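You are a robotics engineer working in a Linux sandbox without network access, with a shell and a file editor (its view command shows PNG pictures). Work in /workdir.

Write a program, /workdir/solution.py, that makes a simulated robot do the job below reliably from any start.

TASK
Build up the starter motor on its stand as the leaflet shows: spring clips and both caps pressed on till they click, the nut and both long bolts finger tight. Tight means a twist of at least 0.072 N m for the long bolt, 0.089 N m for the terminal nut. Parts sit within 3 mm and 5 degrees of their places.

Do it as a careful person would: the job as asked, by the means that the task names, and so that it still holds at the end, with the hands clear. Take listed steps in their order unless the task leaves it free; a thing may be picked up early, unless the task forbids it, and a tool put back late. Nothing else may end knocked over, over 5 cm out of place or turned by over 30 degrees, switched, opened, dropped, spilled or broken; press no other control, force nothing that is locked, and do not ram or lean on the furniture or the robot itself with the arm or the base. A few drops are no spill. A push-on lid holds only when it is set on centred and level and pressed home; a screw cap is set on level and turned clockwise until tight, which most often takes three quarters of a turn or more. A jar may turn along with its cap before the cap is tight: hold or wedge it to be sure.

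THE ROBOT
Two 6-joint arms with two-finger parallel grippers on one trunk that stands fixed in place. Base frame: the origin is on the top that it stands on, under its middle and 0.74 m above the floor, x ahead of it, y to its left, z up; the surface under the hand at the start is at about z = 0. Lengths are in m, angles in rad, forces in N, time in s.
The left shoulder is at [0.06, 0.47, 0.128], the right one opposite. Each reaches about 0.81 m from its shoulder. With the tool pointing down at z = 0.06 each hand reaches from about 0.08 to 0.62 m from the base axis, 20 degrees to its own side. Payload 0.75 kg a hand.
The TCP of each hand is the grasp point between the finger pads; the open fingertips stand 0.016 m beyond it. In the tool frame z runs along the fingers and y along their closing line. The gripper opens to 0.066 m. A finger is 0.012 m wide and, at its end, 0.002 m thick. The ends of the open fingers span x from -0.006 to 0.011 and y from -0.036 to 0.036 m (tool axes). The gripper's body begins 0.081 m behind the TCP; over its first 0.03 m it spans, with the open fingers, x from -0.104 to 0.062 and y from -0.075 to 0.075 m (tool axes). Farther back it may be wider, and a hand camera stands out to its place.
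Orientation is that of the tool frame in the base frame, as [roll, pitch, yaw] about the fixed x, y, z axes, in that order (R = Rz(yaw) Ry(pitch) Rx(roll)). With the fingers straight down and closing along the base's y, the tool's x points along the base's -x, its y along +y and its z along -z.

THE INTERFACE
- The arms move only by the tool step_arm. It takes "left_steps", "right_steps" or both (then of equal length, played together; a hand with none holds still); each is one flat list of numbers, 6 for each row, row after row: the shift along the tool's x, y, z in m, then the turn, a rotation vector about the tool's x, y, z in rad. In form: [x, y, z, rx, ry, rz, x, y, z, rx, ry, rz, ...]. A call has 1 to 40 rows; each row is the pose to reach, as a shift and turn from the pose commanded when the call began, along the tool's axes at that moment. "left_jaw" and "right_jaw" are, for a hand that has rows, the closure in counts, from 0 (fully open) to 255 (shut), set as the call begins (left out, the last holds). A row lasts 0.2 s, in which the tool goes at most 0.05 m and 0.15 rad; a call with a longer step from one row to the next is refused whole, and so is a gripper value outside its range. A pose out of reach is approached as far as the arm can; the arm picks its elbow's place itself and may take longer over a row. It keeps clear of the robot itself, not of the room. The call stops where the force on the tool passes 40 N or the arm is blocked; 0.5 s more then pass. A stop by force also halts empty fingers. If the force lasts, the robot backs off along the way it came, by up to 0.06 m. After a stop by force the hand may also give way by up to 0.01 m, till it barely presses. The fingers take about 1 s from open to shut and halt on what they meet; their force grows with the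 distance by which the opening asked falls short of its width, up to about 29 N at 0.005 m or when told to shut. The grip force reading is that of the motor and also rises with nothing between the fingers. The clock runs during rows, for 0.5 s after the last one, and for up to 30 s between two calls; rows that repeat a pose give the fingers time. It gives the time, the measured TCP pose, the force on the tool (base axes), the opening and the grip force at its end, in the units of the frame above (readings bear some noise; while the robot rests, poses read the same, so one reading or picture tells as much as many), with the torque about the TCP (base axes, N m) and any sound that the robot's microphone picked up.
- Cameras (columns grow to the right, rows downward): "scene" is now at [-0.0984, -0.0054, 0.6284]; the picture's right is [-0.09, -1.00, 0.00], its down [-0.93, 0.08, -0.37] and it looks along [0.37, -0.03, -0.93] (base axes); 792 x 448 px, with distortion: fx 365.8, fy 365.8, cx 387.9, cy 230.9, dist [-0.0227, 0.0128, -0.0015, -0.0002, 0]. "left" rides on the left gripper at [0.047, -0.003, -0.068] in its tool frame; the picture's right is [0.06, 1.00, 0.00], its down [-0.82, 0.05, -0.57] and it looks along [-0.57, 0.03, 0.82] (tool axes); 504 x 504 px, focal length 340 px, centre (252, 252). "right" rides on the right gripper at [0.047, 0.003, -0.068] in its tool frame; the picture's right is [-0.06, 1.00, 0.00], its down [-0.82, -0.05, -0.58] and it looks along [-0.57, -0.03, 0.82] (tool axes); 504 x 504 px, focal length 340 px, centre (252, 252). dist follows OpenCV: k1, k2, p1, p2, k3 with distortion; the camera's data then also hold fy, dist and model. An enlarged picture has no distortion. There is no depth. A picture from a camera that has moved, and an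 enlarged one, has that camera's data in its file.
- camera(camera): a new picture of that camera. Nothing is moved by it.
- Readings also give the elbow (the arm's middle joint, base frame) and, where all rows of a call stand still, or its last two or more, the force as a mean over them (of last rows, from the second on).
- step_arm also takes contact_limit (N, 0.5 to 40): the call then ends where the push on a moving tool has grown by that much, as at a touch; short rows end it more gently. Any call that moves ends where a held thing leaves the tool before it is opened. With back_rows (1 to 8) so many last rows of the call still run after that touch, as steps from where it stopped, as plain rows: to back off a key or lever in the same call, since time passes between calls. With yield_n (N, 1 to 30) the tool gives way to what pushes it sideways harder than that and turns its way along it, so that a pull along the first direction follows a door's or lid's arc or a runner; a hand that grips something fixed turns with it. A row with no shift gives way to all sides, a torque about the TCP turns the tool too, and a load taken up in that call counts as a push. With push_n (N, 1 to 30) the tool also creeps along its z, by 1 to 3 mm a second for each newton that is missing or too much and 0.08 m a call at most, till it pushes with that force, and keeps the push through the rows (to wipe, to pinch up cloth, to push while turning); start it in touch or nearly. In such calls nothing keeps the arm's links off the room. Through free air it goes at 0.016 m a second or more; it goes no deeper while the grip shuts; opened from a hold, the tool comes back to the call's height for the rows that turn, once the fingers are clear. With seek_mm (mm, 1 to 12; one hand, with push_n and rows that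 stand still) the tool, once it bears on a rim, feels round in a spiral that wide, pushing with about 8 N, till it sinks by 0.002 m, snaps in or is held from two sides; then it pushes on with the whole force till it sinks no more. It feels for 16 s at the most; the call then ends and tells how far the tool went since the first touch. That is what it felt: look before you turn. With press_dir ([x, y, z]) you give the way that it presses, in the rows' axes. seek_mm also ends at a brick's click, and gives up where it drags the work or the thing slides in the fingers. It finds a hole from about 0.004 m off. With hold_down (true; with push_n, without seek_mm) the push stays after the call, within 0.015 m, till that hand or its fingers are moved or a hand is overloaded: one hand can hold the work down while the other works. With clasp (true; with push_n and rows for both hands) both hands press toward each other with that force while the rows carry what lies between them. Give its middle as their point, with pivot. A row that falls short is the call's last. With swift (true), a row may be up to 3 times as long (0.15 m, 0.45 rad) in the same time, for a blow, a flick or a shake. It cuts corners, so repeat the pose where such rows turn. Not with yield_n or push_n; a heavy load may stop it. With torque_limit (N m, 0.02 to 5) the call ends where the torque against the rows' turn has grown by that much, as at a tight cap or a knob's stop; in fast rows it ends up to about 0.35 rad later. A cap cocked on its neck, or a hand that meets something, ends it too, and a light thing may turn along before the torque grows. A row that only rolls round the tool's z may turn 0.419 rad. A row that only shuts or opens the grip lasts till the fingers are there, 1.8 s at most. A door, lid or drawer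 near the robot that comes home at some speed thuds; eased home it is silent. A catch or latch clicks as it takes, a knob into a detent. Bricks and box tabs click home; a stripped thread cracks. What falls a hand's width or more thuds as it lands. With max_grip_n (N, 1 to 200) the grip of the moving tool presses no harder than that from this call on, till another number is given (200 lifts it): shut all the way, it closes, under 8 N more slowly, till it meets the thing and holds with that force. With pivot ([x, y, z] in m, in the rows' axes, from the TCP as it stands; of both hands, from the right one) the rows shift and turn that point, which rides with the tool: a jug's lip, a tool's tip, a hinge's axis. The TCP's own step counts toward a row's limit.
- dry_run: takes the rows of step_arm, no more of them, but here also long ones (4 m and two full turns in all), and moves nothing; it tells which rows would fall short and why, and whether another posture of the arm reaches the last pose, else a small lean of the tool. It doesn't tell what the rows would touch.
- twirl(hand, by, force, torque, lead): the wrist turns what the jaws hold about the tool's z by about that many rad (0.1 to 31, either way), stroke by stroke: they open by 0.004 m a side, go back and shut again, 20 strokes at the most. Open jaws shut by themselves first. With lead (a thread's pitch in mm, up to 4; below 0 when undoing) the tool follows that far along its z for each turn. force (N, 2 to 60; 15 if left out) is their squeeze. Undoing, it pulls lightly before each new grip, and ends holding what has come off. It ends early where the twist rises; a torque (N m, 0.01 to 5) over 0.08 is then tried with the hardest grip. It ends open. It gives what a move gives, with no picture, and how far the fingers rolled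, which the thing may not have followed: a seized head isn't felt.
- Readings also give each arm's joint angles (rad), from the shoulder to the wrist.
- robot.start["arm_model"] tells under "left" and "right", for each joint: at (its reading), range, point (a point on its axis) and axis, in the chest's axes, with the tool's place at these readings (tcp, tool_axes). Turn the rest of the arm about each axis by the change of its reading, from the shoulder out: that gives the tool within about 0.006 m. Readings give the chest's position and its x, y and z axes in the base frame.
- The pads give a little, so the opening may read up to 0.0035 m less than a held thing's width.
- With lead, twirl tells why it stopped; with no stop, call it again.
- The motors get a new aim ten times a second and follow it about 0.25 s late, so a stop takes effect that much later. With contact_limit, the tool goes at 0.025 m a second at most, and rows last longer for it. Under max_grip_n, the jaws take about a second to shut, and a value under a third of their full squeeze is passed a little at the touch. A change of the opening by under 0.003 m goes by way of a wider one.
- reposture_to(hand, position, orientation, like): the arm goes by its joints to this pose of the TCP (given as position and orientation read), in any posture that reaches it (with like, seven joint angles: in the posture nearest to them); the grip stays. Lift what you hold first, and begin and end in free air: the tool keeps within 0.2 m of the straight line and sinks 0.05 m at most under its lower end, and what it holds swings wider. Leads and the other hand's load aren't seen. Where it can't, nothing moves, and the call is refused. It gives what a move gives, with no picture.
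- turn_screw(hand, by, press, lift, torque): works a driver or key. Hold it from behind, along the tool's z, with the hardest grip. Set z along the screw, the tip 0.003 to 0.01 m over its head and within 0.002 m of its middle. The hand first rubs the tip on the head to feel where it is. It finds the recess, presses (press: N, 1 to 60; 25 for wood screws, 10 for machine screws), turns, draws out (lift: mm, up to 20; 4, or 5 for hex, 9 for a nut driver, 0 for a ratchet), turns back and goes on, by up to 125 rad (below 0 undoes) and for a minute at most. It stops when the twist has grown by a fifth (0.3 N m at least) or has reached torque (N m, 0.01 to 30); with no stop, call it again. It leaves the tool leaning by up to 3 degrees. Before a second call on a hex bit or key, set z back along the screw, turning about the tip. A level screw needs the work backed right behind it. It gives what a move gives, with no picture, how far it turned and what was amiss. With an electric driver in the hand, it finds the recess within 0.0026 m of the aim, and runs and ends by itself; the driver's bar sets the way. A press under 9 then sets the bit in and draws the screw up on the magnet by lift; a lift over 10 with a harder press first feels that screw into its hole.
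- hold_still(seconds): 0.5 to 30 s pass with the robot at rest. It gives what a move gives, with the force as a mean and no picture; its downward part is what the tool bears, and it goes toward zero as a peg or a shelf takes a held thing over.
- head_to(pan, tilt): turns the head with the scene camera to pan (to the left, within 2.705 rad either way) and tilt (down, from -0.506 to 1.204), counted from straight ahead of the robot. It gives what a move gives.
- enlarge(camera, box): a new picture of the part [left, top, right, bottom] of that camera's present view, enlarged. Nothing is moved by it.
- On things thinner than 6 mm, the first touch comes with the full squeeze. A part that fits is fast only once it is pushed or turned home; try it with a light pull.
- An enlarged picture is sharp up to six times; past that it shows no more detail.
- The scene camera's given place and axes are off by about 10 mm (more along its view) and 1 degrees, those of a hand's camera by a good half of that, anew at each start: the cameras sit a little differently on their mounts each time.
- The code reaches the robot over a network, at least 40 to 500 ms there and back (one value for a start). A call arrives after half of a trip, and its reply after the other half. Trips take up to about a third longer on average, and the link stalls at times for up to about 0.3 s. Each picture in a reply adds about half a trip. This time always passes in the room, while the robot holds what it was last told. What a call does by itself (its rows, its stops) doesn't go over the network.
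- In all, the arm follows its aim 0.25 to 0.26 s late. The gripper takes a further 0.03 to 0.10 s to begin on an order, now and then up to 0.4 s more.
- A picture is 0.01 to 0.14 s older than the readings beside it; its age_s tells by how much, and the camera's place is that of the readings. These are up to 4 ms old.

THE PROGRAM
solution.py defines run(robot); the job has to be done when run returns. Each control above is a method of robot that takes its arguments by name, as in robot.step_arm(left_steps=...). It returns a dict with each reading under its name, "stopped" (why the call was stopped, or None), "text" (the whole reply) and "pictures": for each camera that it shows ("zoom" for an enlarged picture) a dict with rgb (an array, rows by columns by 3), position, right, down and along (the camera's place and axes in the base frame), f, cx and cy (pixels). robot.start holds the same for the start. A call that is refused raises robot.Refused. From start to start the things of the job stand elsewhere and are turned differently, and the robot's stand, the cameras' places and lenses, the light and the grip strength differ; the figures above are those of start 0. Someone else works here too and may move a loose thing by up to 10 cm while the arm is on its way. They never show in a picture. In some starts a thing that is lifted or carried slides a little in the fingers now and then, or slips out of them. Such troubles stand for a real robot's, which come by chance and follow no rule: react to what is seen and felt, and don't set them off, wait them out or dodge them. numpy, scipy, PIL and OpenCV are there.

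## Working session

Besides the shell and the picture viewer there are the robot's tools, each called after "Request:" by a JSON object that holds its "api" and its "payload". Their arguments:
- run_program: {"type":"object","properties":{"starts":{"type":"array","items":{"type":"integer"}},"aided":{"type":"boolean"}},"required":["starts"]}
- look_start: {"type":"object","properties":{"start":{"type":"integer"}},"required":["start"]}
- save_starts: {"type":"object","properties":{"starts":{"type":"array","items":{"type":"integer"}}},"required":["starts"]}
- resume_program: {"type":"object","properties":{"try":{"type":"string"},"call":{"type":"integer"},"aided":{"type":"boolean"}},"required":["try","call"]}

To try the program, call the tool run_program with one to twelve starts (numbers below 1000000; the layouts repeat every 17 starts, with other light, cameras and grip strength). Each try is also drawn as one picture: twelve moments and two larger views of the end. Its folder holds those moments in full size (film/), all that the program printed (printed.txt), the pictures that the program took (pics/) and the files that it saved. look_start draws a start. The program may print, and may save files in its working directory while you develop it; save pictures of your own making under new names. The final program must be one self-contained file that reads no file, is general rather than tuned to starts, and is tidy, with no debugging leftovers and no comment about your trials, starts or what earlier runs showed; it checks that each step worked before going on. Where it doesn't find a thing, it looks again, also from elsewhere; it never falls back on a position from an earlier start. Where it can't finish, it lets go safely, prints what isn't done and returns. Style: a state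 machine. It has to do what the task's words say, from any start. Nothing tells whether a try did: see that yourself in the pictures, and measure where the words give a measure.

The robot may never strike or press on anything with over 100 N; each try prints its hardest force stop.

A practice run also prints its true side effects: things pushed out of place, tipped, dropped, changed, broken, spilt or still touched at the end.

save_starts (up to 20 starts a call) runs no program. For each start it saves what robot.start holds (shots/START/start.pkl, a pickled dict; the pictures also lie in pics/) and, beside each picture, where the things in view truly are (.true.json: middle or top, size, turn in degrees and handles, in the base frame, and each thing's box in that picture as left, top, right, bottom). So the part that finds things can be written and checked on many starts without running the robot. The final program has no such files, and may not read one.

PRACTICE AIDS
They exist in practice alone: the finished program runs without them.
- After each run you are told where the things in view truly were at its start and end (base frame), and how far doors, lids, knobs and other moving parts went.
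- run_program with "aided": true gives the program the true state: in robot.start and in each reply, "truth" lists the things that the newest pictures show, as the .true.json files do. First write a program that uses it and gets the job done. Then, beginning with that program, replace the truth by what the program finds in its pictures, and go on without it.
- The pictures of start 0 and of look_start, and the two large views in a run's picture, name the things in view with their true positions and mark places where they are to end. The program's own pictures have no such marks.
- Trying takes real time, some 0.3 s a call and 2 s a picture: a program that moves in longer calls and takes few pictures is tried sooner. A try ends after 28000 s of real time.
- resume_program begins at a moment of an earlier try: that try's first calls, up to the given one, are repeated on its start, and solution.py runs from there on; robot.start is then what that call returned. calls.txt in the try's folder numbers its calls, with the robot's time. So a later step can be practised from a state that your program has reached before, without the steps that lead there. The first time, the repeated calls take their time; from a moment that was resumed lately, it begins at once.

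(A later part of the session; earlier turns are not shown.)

Request:
{"api": "run_program", "payload": {"starts": [0,1,2,3], "aided": true}}

```text
start 0: the program ran to its end; ended at 548 s after 221 calls; force stops 0; side effects: none; picture: runs/015_start0/film.png
truly, at the start (base frame, m): drive pinion middle [0.243, 0.191, 0.022], turned -69.0 degrees; round centre plate middle [0.335, 0.28, 0.01], turned -79.0 degrees; field housing middle [0.116, 0.132, 0.032], turned -91.0 degrees; small armature middle [0.26, -0.253, 0.093], turned -90.0 degrees; strapped brush holder middle [0.167, 0.291, 0.008], turned -85.0 degrees; thrust collar middle [0.022, 0.072, 0.004], turned -88.0 degrees; eared end cover middle [0.035, 0.256, 0.023], turned -110.0 degrees; copper brush middle [0.143, -0.151, 0.008], turned -113.0 degrees; copper brush middle [0.138, -0.26, 0.008], turned -110.0 degrees; copper brush middle [0.075, -0.157, 0.008], turned -90.0 degrees; copper brush middle [0.133, -0.201, 0.008], turned -96.0 degrees; spring clip middle [0.076, -0.092, 0.012], turned -66.0 degrees; spring clip middle [0.182, -0.267, 0.012], turned -106.0 degrees; spring clip middle [0.058, -0.285, 0.012], turned -76.0 degrees; spring clip middle [0.174, -0.393, 0.012], turned -103.0 degrees; long bolt middle [0.26, -0.31, 0.063], turned -90.0 degrees
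truly, at the end (base frame, m): drive pinion middle [0.185, 0.005, 0.056], turned -86.0 degrees; field housing middle [0.184, 0.006, 0.114], turned -105.0 degrees; small armature middle [0.185, 0.005, 0.101], turned -68.0 degrees; strapped brush holder middle [0.184, -0.012, 0.149], turned -89.0 degrees; thrust collar middle [0.022, 0.072, 0.004], turned -88.0 degrees; eared end cover middle [0.035, 0.256, 0.023], turned -110.0 degrees; copper brush middle [0.143, -0.151, 0.008], turned -113.0 degrees; copper brush middle [0.138, -0.26, 0.008], turned -110.0 degrees; copper brush middle [0.075, -0.157, 0.008], turned -90.0 degrees; copper brush middle [0.133, -0.201, 0.008], turned -96.0 degrees; spring clip middle [0.076, -0.092, 0.012], turned -66.0 degrees; spring clip middle [0.182, -0.267, 0.012], turned -106.0 degrees; spring clip middle [0.058, -0.285, 0.012], turned -76.0 degrees; spring clip middle [0.174, -0.393, 0.012], turned -103.0 degrees; long bolt middle [0.26, -0.31, 0.063], turned -90.0 degrees; long bolt middle [0.26, -0.35, 0.063], turned -90.0 degrees

start 1: the program ran to its end; ended at 482 s after 269 calls; force stops 0; side effects: none; picture: runs/015_start1/film.png
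truly, at the start (base frame, m): drive pinion middle [0.257, 0.17, 0.022], turned -73.0 degrees; round centre plate middle [0.367, 0.274, 0.01], turned -84.0 degrees; field housing middle [0.158, 0.142, 0.032], turned -91.0 degrees; small armature middle [0.26, -0.253, 0.093], turned -90.0 degrees; strapped brush holder middle [0.165, 0.311, 0.008], turned -84.0 degrees; thrust collar middle [-0.004, 0.076, 0.004], turned -67.0 degrees; eared end cover middle [0.044, 0.286, 0.023], turned -96.0 degrees; copper brush middle [0.196, -0.233, 0.008], turned -78.0 degrees; copper brush middle [0.085, -0.149, 0.008], turned -93.0 degrees; copper brush middle [0.164, -0.302, 0.008], turned -46.0 degrees; copper brush middle [0.116, -0.37, 0.008], turned -108.0 degrees; spring clip middle [0.178, -0.153, 0.012], turned -48.0 degrees; spring clip middle [0.158, -0.198, 0.012], turned -55.0 degrees; spring clip middle [0.124, -0.337, 0.012], turned -106.0 degrees; spring clip middle [0.175, -0.4, 0.012], turned -127.0 degrees; long bolt middle [0.26, -0.31, 0.063], turned -90.0 degrees
truly, at the end (base frame, m): drive pinion middle [0.185, 0.005, 0.056], turned -97.0 degrees; round centre plate middle [0.185, 0.004, 0.088], turned -132.0 degrees; field housing middle [0.184, 0.004, 0.114], turned -110.0 degrees; small armature middle [0.185, 0.004, 0.101], turned -71.0 degrees; strapped brush holder middle [0.185, -0.013, 0.149], turned -90.0 degrees; thrust collar middle [-0.004, 0.076, 0.004], turned -67.0 degrees; eared end cover middle [0.044, 0.286, 0.023], turned -96.0 degrees; copper brush middle [0.196, -0.233, 0.008], turned -78.0 degrees; copper brush middle [0.085, -0.149, 0.008], turned -93.0 degrees; copper brush middle [0.199, 0.019, 0.157], turned 48.0 degrees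; copper brush middle [0.116, -0.37, 0.008], turned -108.0 degrees; spring clip middle [0.178, -0.153, 0.012], turned -48.0 degrees; spring clip middle [0.158, -0.198, 0.012], turned -55.0 degrees; spring clip middle [0.124, -0.337, 0.012], turned -106.0 degrees; spring clip middle [0.175, -0.4, 0.012], turned -127.0 degrees; long bolt middle [0.26, -0.31, 0.063], turned -90.0 degrees

start 2: the program ran to its end; ended at 560 s after 252 calls; force stops 0; side effects: none; picture: runs/015_start2/film.png
truly, at the start (base frame, m): drive pinion middle [0.287, 0.109, 0.022], turned -53.0 degrees; round centre plate middle [0.154, 0.176, 0.01], turned -66.0 degrees; field housing middle [0.057, 0.093, 0.032], turned -89.0 degrees; small armature middle [0.26, -0.253, 0.093], turned -90.0 degrees; strapped brush holder middle [0.166, 0.315, 0.008], turned -91.0 degrees; thrust collar middle [0.021, 0.176, 0.004], turned -123.0 degrees; eared end cover middle [0.033, 0.252, 0.023], turned -94.0 degrees; copper brush middle [0.133, -0.158, 0.008], turned -118.0 degrees; copper brush middle [0.027, -0.112, 0.008], turned -101.0 degrees; copper brush middle [0.055, -0.233, 0.008], turned -118.0 degrees; copper brush middle [0.193, -0.251, 0.008], turned -64.0 degrees; spring clip middle [0.2, -0.157, 0.012], turned -104.0 degrees; spring clip middle [0.107, -0.199, 0.012], turned -80.0 degrees; spring clip middle [0.145, -0.276, 0.012], turned -85.0 degrees; spring clip middle [0.013, -0.21, 0.012], turned -127.0 degrees; long bolt middle [0.26, -0.31, 0.063], turned -90.0 degrees
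truly, at the end (base frame, m): drive pinion middle [0.185, 0.005, 0.056], turned -68.0 degrees; round centre plate middle [0.184, 0.005, 0.088], turned -85.0 degrees; field housing middle [0.183, 0.005, 0.114], turned -86.0 degrees; small armature middle [0.184, 0.005, 0.101], turned -71.0 degrees; strapped brush holder middle [0.184, -0.013, 0.149], turned -88.0 degrees; thrust collar middle [0.021, 0.176, 0.004], turned -123.0 degrees; eared end cover middle [0.033, 0.252, 0.023], turned -94.0 degrees; copper brush middle [0.133, -0.158, 0.008], turned -118.0 degrees; copper brush middle [0.195, 0.018, 0.157], turned -133.0 degrees; copper brush middle [0.055, -0.233, 0.008], turned -118.0 degrees; copper brush middle [0.193, -0.251, 0.008], turned -64.0 degrees; spring clip middle [0.2, -0.157, 0.012], turned -104.0 degrees; spring clip middle [0.107, -0.199, 0.012], turned -80.0 degrees; spring clip middle [0.145, -0.276, 0.012], turned -85.0 degrees; spring clip middle [0.013, -0.21, 0.012], turned -127.0 degrees; long bolt middle [0.26, -0.31, 0.063], turned -90.0 degrees

start 3: the program ran to its end; ended at 57 s after 27 calls; force stops 0; side effects: none; picture: runs/015_start3/film.png
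truly, at the start (base frame, m): drive pinion middle [0.262, 0.168, 0.022], turned -78.0 degrees; round centre plate middle [0.381, 0.244, 0.01], turned -119.0 degrees; field housing middle [0.178, 0.181, 0.032], turned -89.0 degrees; small armature middle [0.26, -0.253, 0.093], turned -90.0 degrees; strapped brush holder middle [0.168, 0.289, 0.008], turned -86.0 degrees; thrust collar middle [0.002, 0.153, 0.004], turned -69.0 degrees; eared end cover middle [0.04, 0.292, 0.023], turned -97.0 degrees; copper brush middle [0.044, -0.144, 0.008], turned -68.0 degrees; copper brush middle [0.171, -0.214, 0.008], turned -83.0 degrees; copper brush middle [0.176, -0.265, 0.008], turned -102.0 degrees; copper brush middle [0.135, -0.292, 0.008], turned -95.0 degrees; spring clip middle [0.13, -0.22, 0.012], turned -77.0 degrees; spring clip middle [0.106, -0.178, 0.012], turned -102.0 degrees; spring clip middle [0.073, -0.302, 0.012], turned -59.0 degrees; spring clip middle [0.186, -0.363, 0.012], turned -74.0 degrees; long bolt middle [0.26, -0.31, 0.063], turned -90.0 degrees
truly, at the end (base frame, m): drive pinion middle [0.261, 0.17, 0.022], turned -83.0 degrees; round centre plate middle [0.381, 0.244, 0.01], turned -119.0 degrees; field housing middle [0.178, 0.181, 0.032], turned -89.0 degrees; small armature middle [0.26, -0.253, 0.093], turned -90.0 degrees; strapped brush holder middle [0.168, 0.289, 0.008], turned -86.0 degrees; thrust collar middle [0.002, 0.153, 0.004], turned -69.0 degrees; eared end cover middle [0.04, 0.292, 0.023], turned -97.0 degrees; copper brush middle [0.044, -0.144, 0.008], turned -68.0 degrees; copper brush middle [0.171, -0.214, 0.008], turned -83.0 degrees; copper brush middle [0.176, -0.265, 0.008], turned -102.0 degrees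; copper brush middle [0.135, -0.292, 0.008], turned -95.0 degrees; spring clip middle [0.13, -0.22, 0.012], turned -77.0 degrees; spring clip middle [0.106, -0.178, 0.012], turned -102.0 degrees; spring clip middle [0.073, -0.302, 0.012], turned -59.0 degrees; spring clip middle [0.186, -0.363, 0.012], turned -74.0 degrees; long bolt middle [0.26, -0.31, 0.063], turned -90.0 degrees
```

```bash
cd /workdir; tail -n 12 runs/015_start3/note.txt | cut -c1-200; echo; awk '/CHOOSE armature/{p=1} p' runs/015_start1/note.txt | grep -vE "GRASP|BRING|ALIGN|INSERT|RELEASE|VERIFY|APPROACH|BOOK|fingers" | cut -c1-330
```

```text
16     sight motor 0.58 855 [ 2.7  2.5 -0.5  0.1 -0.2  0.1] ± [0.1 0.1 0.4 0.1 0.1]
19     sight motor 0.64 856 [-0.6 -1.3 -0.3  0.1 -0.3 -0.1] ± [0.2 0.2 0.4 0.1 0.1]
19 [44s] APPROACH 
20   grip 13.5 every row is in reach
22     sight PINION 0.6 321 [-0.5  1.3 -0.   0.1  0.1  1. ] ± [0.5 0.8 3.3 0.5 0.4]
22   part [-0.5  1.2  0.   0.   0.  -0. ] [ 76.7 164.5   0. ] 0 TRUE e pinion [ 76.5 163. ] z[0, 43] yaw -78.0 tilt 0
22 [50s] GRASP 
25   lowered [ 0.1 -0.3  0.6]
26   grasped 18.3
27 STOPPED step_arm stopped in row 4 (left hand): the held thing left the tool; the commanded pose is now the measured one
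27   said: stopped in row 4 (left hand): the held thing left the tool; the commanded pose is now the measured one
27   trouble the left arm was stopped: stopped in row 4 (left hand): the held thing left the tool; the commanded pose is now the measured one

109 [154s] CHOOSE armature
112     sight motor 0.67 871 [-2.6  8.1 -1.  -0.7  0.9  3.4] ± [0.2 0.2 0.5 0.1 0.1]
114     sight motor 0.68 682 [-0.5  0.6 -0.4  0.1  0.2 -0.2] ± [0.2 0.3 0.3 0.1 0.1]
116     sight motor 0.64 851 [-1.9  1.1  0.4  0.1  0.1  0.1] ± [0.2 0.2 0.5 0.1 0.1]
119     sight motor 0.65 882 [ 0.6 -0.3 -0.5 -0.   0.1  0.1] ± [0.2 0.2 0.4 0.1 0.1]
121     sight motor 0.68 722 [ 0.2 -1.5 -0.5 -0.3  0.  -0.2] ± [0.2 0.2 0.2 0.1 0.1]
122   grip 13.5 every row is in reach
124     sight ARMATURE 0.51 291 [-2.5  0.7  0.   0.2  1.  -3.4] ± [0.4 0.5 0.7 0.2 0.2]
124   part [-2.3  0.7  0.   0.1  1.   0. ] [  74.4 -259.1    4.4] -6 TRUE armature [  74.5 -258. ] z[4, 182] yaw -90.0 tilt 0
127   lowered [ 0.1 -0.2  0.2]
128   grasped 24.1
129   lifted [2.1 0.4 5. ]
130     held ARMATURE 0.54 304 [ 0.7  2.5  0.6  1.  -0.5  0.1] ± [0.3 0.3 0.2 0.1 0.1]
132     held ARMATURE 0.49 304 [-0.3 -0.5  0.3 -0.1  0.  -0. ] ± [0.3 0.3 0.2 0.1 0.1]
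132     sight motor 0.7 123 [-0.1 -1.4  0.  -0.1 -0.  -0.2] ± [0.3 0.3 0.5 0.1 0.1]
132   align [-1.3 -2.  -0.4] [0.4 0.1 0.2]
134     held ARMATURE 0.5 304 [ 0.1  0.1  0.1  0.1 -0.   0. ] ± [0.3 0.3 0.2 0.1 0.1]
134     sight motor 0.73 123 [ 0.1 -0.6  0.4  0.  -0.  -0.3] ± [0.3 0.3 0.4 0.2 0.2]
134   align [-1.1 -2.3  0.1] [0.1 0.1 0.1]
136     held ARMATURE 0.47 304 [-0.1 -0.1 -0.1 -0.1  0.   0. ] ± [0.3 0.3 0.2 0.1 0.1]
136     sight motor 0.72 139 [ 0.  -0.3  0.5  0.1 -0.  -0.2] ± [0.3 0.3 0.4 0.1 0.1]
136   align [-1.7 -0.2  0.1] [ 0.2 -0.   0.1]
141   entry [-0.2 -0.1 -0.5]
142   stage 125.2 [0.3 0.7 0.5]
143   stage 117.4 [-0.9  0.1  4.3]
144   stage 109.5 [-0.2 -0.3  0.7]
145   stage 101.7 [-0.5  0.1  3.3]
146   stage 93.9 [-1.   0.9  0.9]
147   stage 86.1 [0.1 0.4 2. ]
148   stage 78.2 [ 0.9 -0.5  3.6]
149   stage 70.4 [ 0.9 -0.2  1.9]
150   stage 62.6 [ 0.9 -0.7  3.1]
151   stage 54.8 [0.  0.  0.6]
152   stage 46.9 [ 0.3 -0.3  0.6]
153   stage 39.1 [ 0.6 -0.1  0.2]
154   stage 31.3 [ 0.4 -0.7 -1.6]
155   stage 23.5 [ 0.7 -0.6 -1.3]
156   stage 15.6 [-0.  -0.3 -0.7]
157   stage 7.8 [-0.2  0.2 -1. ]
158   stage 0.0 [-0.3 -1.1  0.4]
159   pushed 3 [0.3 0.9 0.4]
160   pushed 6 [0.3 0.  1.2]
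165     sight motor 0.67 301 [ 0.7 -0.2 -0.1 -0.   0.1  0.1] ± [0.2 0.3 0.2 0.1 0.1]
165     sight ARMATURE 0.61 264 [-0.2  2.7  3.4  1.7 -0.6 -0.1] ± [0.5 0.5 0.4 0.2 0.2]
165   verify felt [ 0.2  1.1 -1.1  0.6 -0.1  0.1] seen [-0.5  3.2  2.2  2.2 -0.1 -0. ] TRUE armature [-0.5 -1. ] z[12, 190] yaw -71.0 tilt 0
165 [234s] CHOOSE brush holder
167   grip 13.5 every row is in reach
169     sight HOLDER 0.68 482 [ 0.9 -0.5 -1.  -0.1  0.  -0. ] ± [0.1 0.1 0.3 0.2 0.3]
169   part [ 0.9 -0.4 -0.1 -0.   0.  -0. ] [-21.9 324.3  -0.1] 5 TRUE h holder [-20.5 306. ] z[0, 16] yaw -84.0 tilt 0
172   lowered [-1.2 -0.1 -0.9]
173   grasped 56.8
174   lifted [0.7 0.  0.4]
175     held HOLDER 0.67 430 [ 0.5 -0.2  0.6 -0.  -0.2  0.2] ± [0.1 0.1 0.2 0.2 0.2]
177     held HOLDER 0.58 430 [-0.  -0.  -0.  -0.1 -0.1 -0.1] ± [0.1 0.1 0.2 0.2 0.2]
177     sight motor 0.63 343 [-0.1 -0.   0.   0.1  0.1 -0. ] ± [0.1 0.1 0.3 0.1 0.1]
177   align [ 0.6  1.1 -2.1] [-0.4 -0.4  0. ]
179   entry [-0.2 -0.3 -0. ]
180   stage 43.7 [ 0.9  0.3 -0.5]
181   stage 36.4 [-0.3 -0.8  5. ]
182   stage 29.1 [0.8 0.3 1.6]
183   stage 21.9 [ 0.6 -0.1  1.1]
184   stage 14.6 [-0.1 -0.6  1.2]
185   stage 7.3 [-0.2 -0.9  0.8]
186   stage 0.0 [ 0.3 -0.6  0.5]
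187   pushed 3 [-0.3  0.1  1.1]
188   pushed 6 [ 0.6 -0.7  1.1]
193     sight motor 0.54 395 [ 0.1  0.1 -0.4  0.  -0.   0. ] ± [0.1 0.1 0.2 0.1 0.1]
193     sight HOLDER 0.62 426 [-0.2 -0.9 -0.4 -0.1 -0.3 -0.2] ± [0.1 0.1 0.3 0.2 0.3]
193   verify felt [-0.6  0.9 -1.1 -0.1  0.1  0. ] seen [-0.9 -0.  -1.5 -0.1 -0.2 -0.1] TRUE h holder [ -1.5 -18. ] z[141, 157] yaw -90.0 tilt 0
193 [271s] CHOOSE terminal nut
195   grip 13.5 every row is in reach
197     sight NUT 0.54 181 [ 0.1  0.5 -0.9  0.1  0.1 10.4] ± [0.2 0.4 1.1 0.7 0.6]
197   part [-0.5  0.6 -0.1  0.   0.   0.3] [-163.9 -217.1   -0.1] 50 TRUE er brush [-100.5 -154. ] z[0, 16] yaw -93.0 tilt 0
200   lowered [-0.  -0.5  0.1]
201   grasped 11.8
202   lifted [-0.4  1.5  2.9]
203     held NUT 0.51 103 [ 0.9  0.2 -0.4  0.5 -0.8 -1.2] ± [0.5 0.2 0.7 0.7 0.6]
205     held NUT 0.48 102 [ 1.7 -0.4 -1.2 -0.9 -3.8  1. ] ± [0.4 0.2 0.8 0.8 0.7]
205     sight motor 0.59 522 [ 0.   0.1  0.8  0.1 -0.  -0. ] ± [0.1 0.2 0.2 0.1 0.1]
205   align [-2.8 -1.4 -0.7] [-2.7  2.  -1. ]
207     held NUT 0.55 103 [ 0.3 -0.1 -0.5 -0.4 -0.5  0.4] ± [0.4 0.2 0.8 0.7 0.6]
207     sight motor 0.63 510 [-0.2  0.1  0.7  0.1 -0.   0. ] ± [0.1 0.1 0.2 0.1 0.1]
207   align [-2.1  0.2 -4.3] [-0.5  0.8 -0.2]
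209     held NUT 0.58 103 [ 0.2  0.  -0.2  0.1 -0.3  0.4] ± [0.4 0.2 0.8 0.7 0.6]
209     sight motor 0.62 509 [ 0.  -0.   0.1  0.1 -0.   0. ] ± [0.1 0.1 0.2 0.1 0.1]
209   align [-1.5  0.  -1.2] [-0.7  0.4 -0.3]
215   entry [ 0.  -1.   1.5]
216   stage 7.0 [ 0.  -0.2 -4. ]
217   stage 0.0 [-0.2 -1.5 -3.7]
218   pushed 3 [-0.2 -1.6 -3.7]
219   pushed 6 [-0.2 -1.5 -3.7]
224     sight motor 0.58 658 [-0.3  0.1  0.7  0.1 -0.   0. ] ± [0.1 0.2 0.3 0.1 0.1]
224     sight NUT 0.55 193 [-0.  -0.4 -1.4  1.  -0.3  1.5] ± [0.4 0.2 1.2 0.6 0.7]
224   verify felt [ 0.2  1.5  3.7  0.7 -0.3  0.5] seen [0.6 1.3 2.5 1.3 0.5 2. ] TRUE h holder [ -1.5 -18. ] z[141, 157] yaw -90.0 tilt 0
224 [311s] TIGHTEN 
228   lowered [ 0.   0.3 -1.5]
230   twirled [-0.9  0.7  4.3] 66.2
231 STOPPED twirl the force on the tool changed by as much as was asked; the commanded pose is now the measured one
231   twirled [  0.2   3.7 -37.6] 65.4
232 STOPPED twirl the jaws are shut, and hold nothing
232   twirled [ -0.2   3.3 -38.7] 0.0
235     sight NUT 0.62 193 [ 0.8  1.2  2.2 -0.   0.1  5.8] ± [0.2 0.5 1.5 0.8 0.7]
235   verify felt [ 0.6  1.3  2.5  0.   0.  77. ] seen [ -0.6   1.3   1.7  -0.2  -0.1 132.7] TRUE h holder [ -1.5 -18. ] z[141, 157] yaw -90.0 tilt 0
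235 [443s] CHOOSE brush
236   grip 13.5 right hand would fall short: row 1, 2 (row 1: joint 6 at its end (1 is at the shoulder); short by 0.303 m and 2.112 rad; another posture of the arm reaches the last pose)
237   grip 11.5 right hand would fall short: row 1, 2 (row 1: joint 6 at its end (1 is at the shoulder); short by 0.303 m and 2.112 rad; another posture of the arm reaches the last pose)
238   grip 11.5 right hand would fall short: row 1, 2 (row 1: joint 6 at its end (1 is at the shoulder); short by 0.303 m and 2.112 rad; another posture of the arm reaches the last pose)
239   grip 11.4 right hand would fall short: row 1, 2 (row 1: joint 6 at its end (1 is at the shoulder); short by 0.303 m and 2.112 rad; another posture of the arm reaches the last pose)
240   grip 11.4 every row is in reach
242     sight BRUSH 0.64 148 [ 1.2 -0.4  0.1 -0.   0.2 -0.7] ± [0.6 0.1 1.1 0.6 0.7]
242   part [ 1.2 -0.4  0.   0.   0.  -0.7] [ -21.9 -305.5    0. ] 132 TRUE er brush [ -21.5 -307. ] z[0, 16] yaw -46.0 tilt 0
245   lowered [-0.3  0.1  0.1]
246   grasped 6.9
247   lifted [1.2 1.  0.6]
248     held BRUSH 0.85 60 [-1.2  0.1 -0.5  0.5 -2.5 -0.5] ± [0.6 0.1 0.7 0.9 0.6]
250     held BRUSH 0.59 62 [ 0.9  0.1  0.2  0.7 -2.1 -0.3] ± [0.9 0.1 0.8 1.  0.8]
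250     sight motor 0.42 354 [-0.1 -0.1 -0.7 -0.1 -0.   0.1] ± [0.4 0.4 0.2 0.1 0.1]
250     sight HOLDER 0.64 197 [ 0.1  0.1 -0.2  0.  -0.1  0. ] ± [0.1 0.1 0.3 0.2 0.2]
250   align [ 0.2  2.5 -8.8] [ 1.2 -0.9  0.6]
252     held BRUSH 0.41 122 [ 2.   2.3 -1.6  0.   0.3 -2.9] ± [3.1 0.1 2.7 0.6 2.4]
252     sight motor 0.43 344 [ 0.3 -0.3 -0.2 -0.1 -0.1  0. ] ± [0.5 0.4 0.2 0.2 0.2]
252     sight HOLDER 0.65 198 [ 0.  -0.  -0.   0.1 -0.1  0. ] ± [0.1 0.1 0.2 0.2 0.2]
252   align [1.3 2.5 3.5] [0.4 0.2 2.5]
254     held BRUSH 0.5 63 [-2.  -2.1  1.5 -1.7 -0.1  0.2] ± [0.9 0.1 0.8 1.  0.8]
254     sight motor 0.41 335 [ 0.2 -0.1  0.  -0.  -0.1  0.1] ± [0.5 0.5 0.2 0.2 0.2]
254     sight HOLDER 0.65 187 [ 0.   0.  -0.   0.  -0.   0.1] ± [0.1 0.1 0.2 0.2 0.2]
254   align [-0.2 -2.2 -0.5] [-1.  -1.1  0.1]
260   entry [-0.5 -0.7  1.9]
261   stage 4.5 [-1.3 -0.2 -2.1]
262   stage 0.0 [-0.3 -0.5 -2.2]
263   pushed 3 [-0.5 -0.2 -0.2]
264   pushed 6 [-0.   0.4 -0.1]
269     sight motor 0.43 342 [ 0.7 -0.5 -0.3 -0.  -0.  -0.1] ± [0.6 0.5 0.3 0.2 0.2]
269     sight BRUSH 0.0 0 [0. 0. 0. 0. 0. 0.] ± 
269   verify felt [-0.2 -0.1  0.1  0.3  0.2  0.2] seen None TRUE er brush [13.5 14. ] z[149, 165] yaw 48.0 tilt 0
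269   trouble the brush is not to be seen in its place
```

```bash
cd /workdir && wc -l src/* tools/* && ls && ls runs* 2>/dev/null | head -50
```

```text
    74 src/10_geom.py
   123 src/20_shape.py
   101 src/30_models.py
    82 src/35_parts.py
   232 src/40_vision.py
    65 src/45_room.py
   356 src/50_arm.py
   165 src/55_table.py
   106 src/58_hand.py
   227 src/60_job.py
    93 tools/ba.py
     3 tools/build.sh
    15 tools/data.py
    82 tools/dev.py
    43 tools/dev0.py
     9 tools/dim_armature.pkl
     5 tools/dim_bolt.pkl
     3 tools/dim_brush.pkl
     4 tools/dim_cap.pkl
     3 tools/dim_clip.pkl
     8 tools/dim_collar.pkl
    15 tools/dim_cover.pkl
    28 tools/dim_holder.pkl
     4 tools/dim_housing.pkl
     5 tools/dim_nut.pkl
    11 tools/dim_pinion.pkl
    12 tools/dim_plate.pkl
     4 tools/dim_rack.pkl
     6 tools/dim_red.pkl
    38 tools/fake.py
    17 tools/fitpart.py
    16 tools/kin.py
    27 tools/lib.py
     9 tools/mk.py
    31 tools/models.py
    12 tools/mont.py
    55 tools/parts.py
     2 tools/pp.py
    27 tools/rec.py
    19 tools/servo.py
  2137 total
exp1.py
exp2.py
exp3.py
exp4.py
note.txt
pics
runs
shots
solution.py
src
start0
t0.py
t1.py
t10.py
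t11.py
t12.py
t13.py
t2.py
t3.py
t4.py
t5.py
t6.py
t7.py
t8.py
t9.py
tools
002_start0
003_start0
004_start0
005_start0
006_start0
007_start0
008_start0
009_start0
010_start0
011_start1
011_start11
011_start13
011_start2
011_start3
011_start5
011_start7
011_start9
012_start0
013_start0
014_start0
015_start0
015_start1
015_start2
015_start3
```

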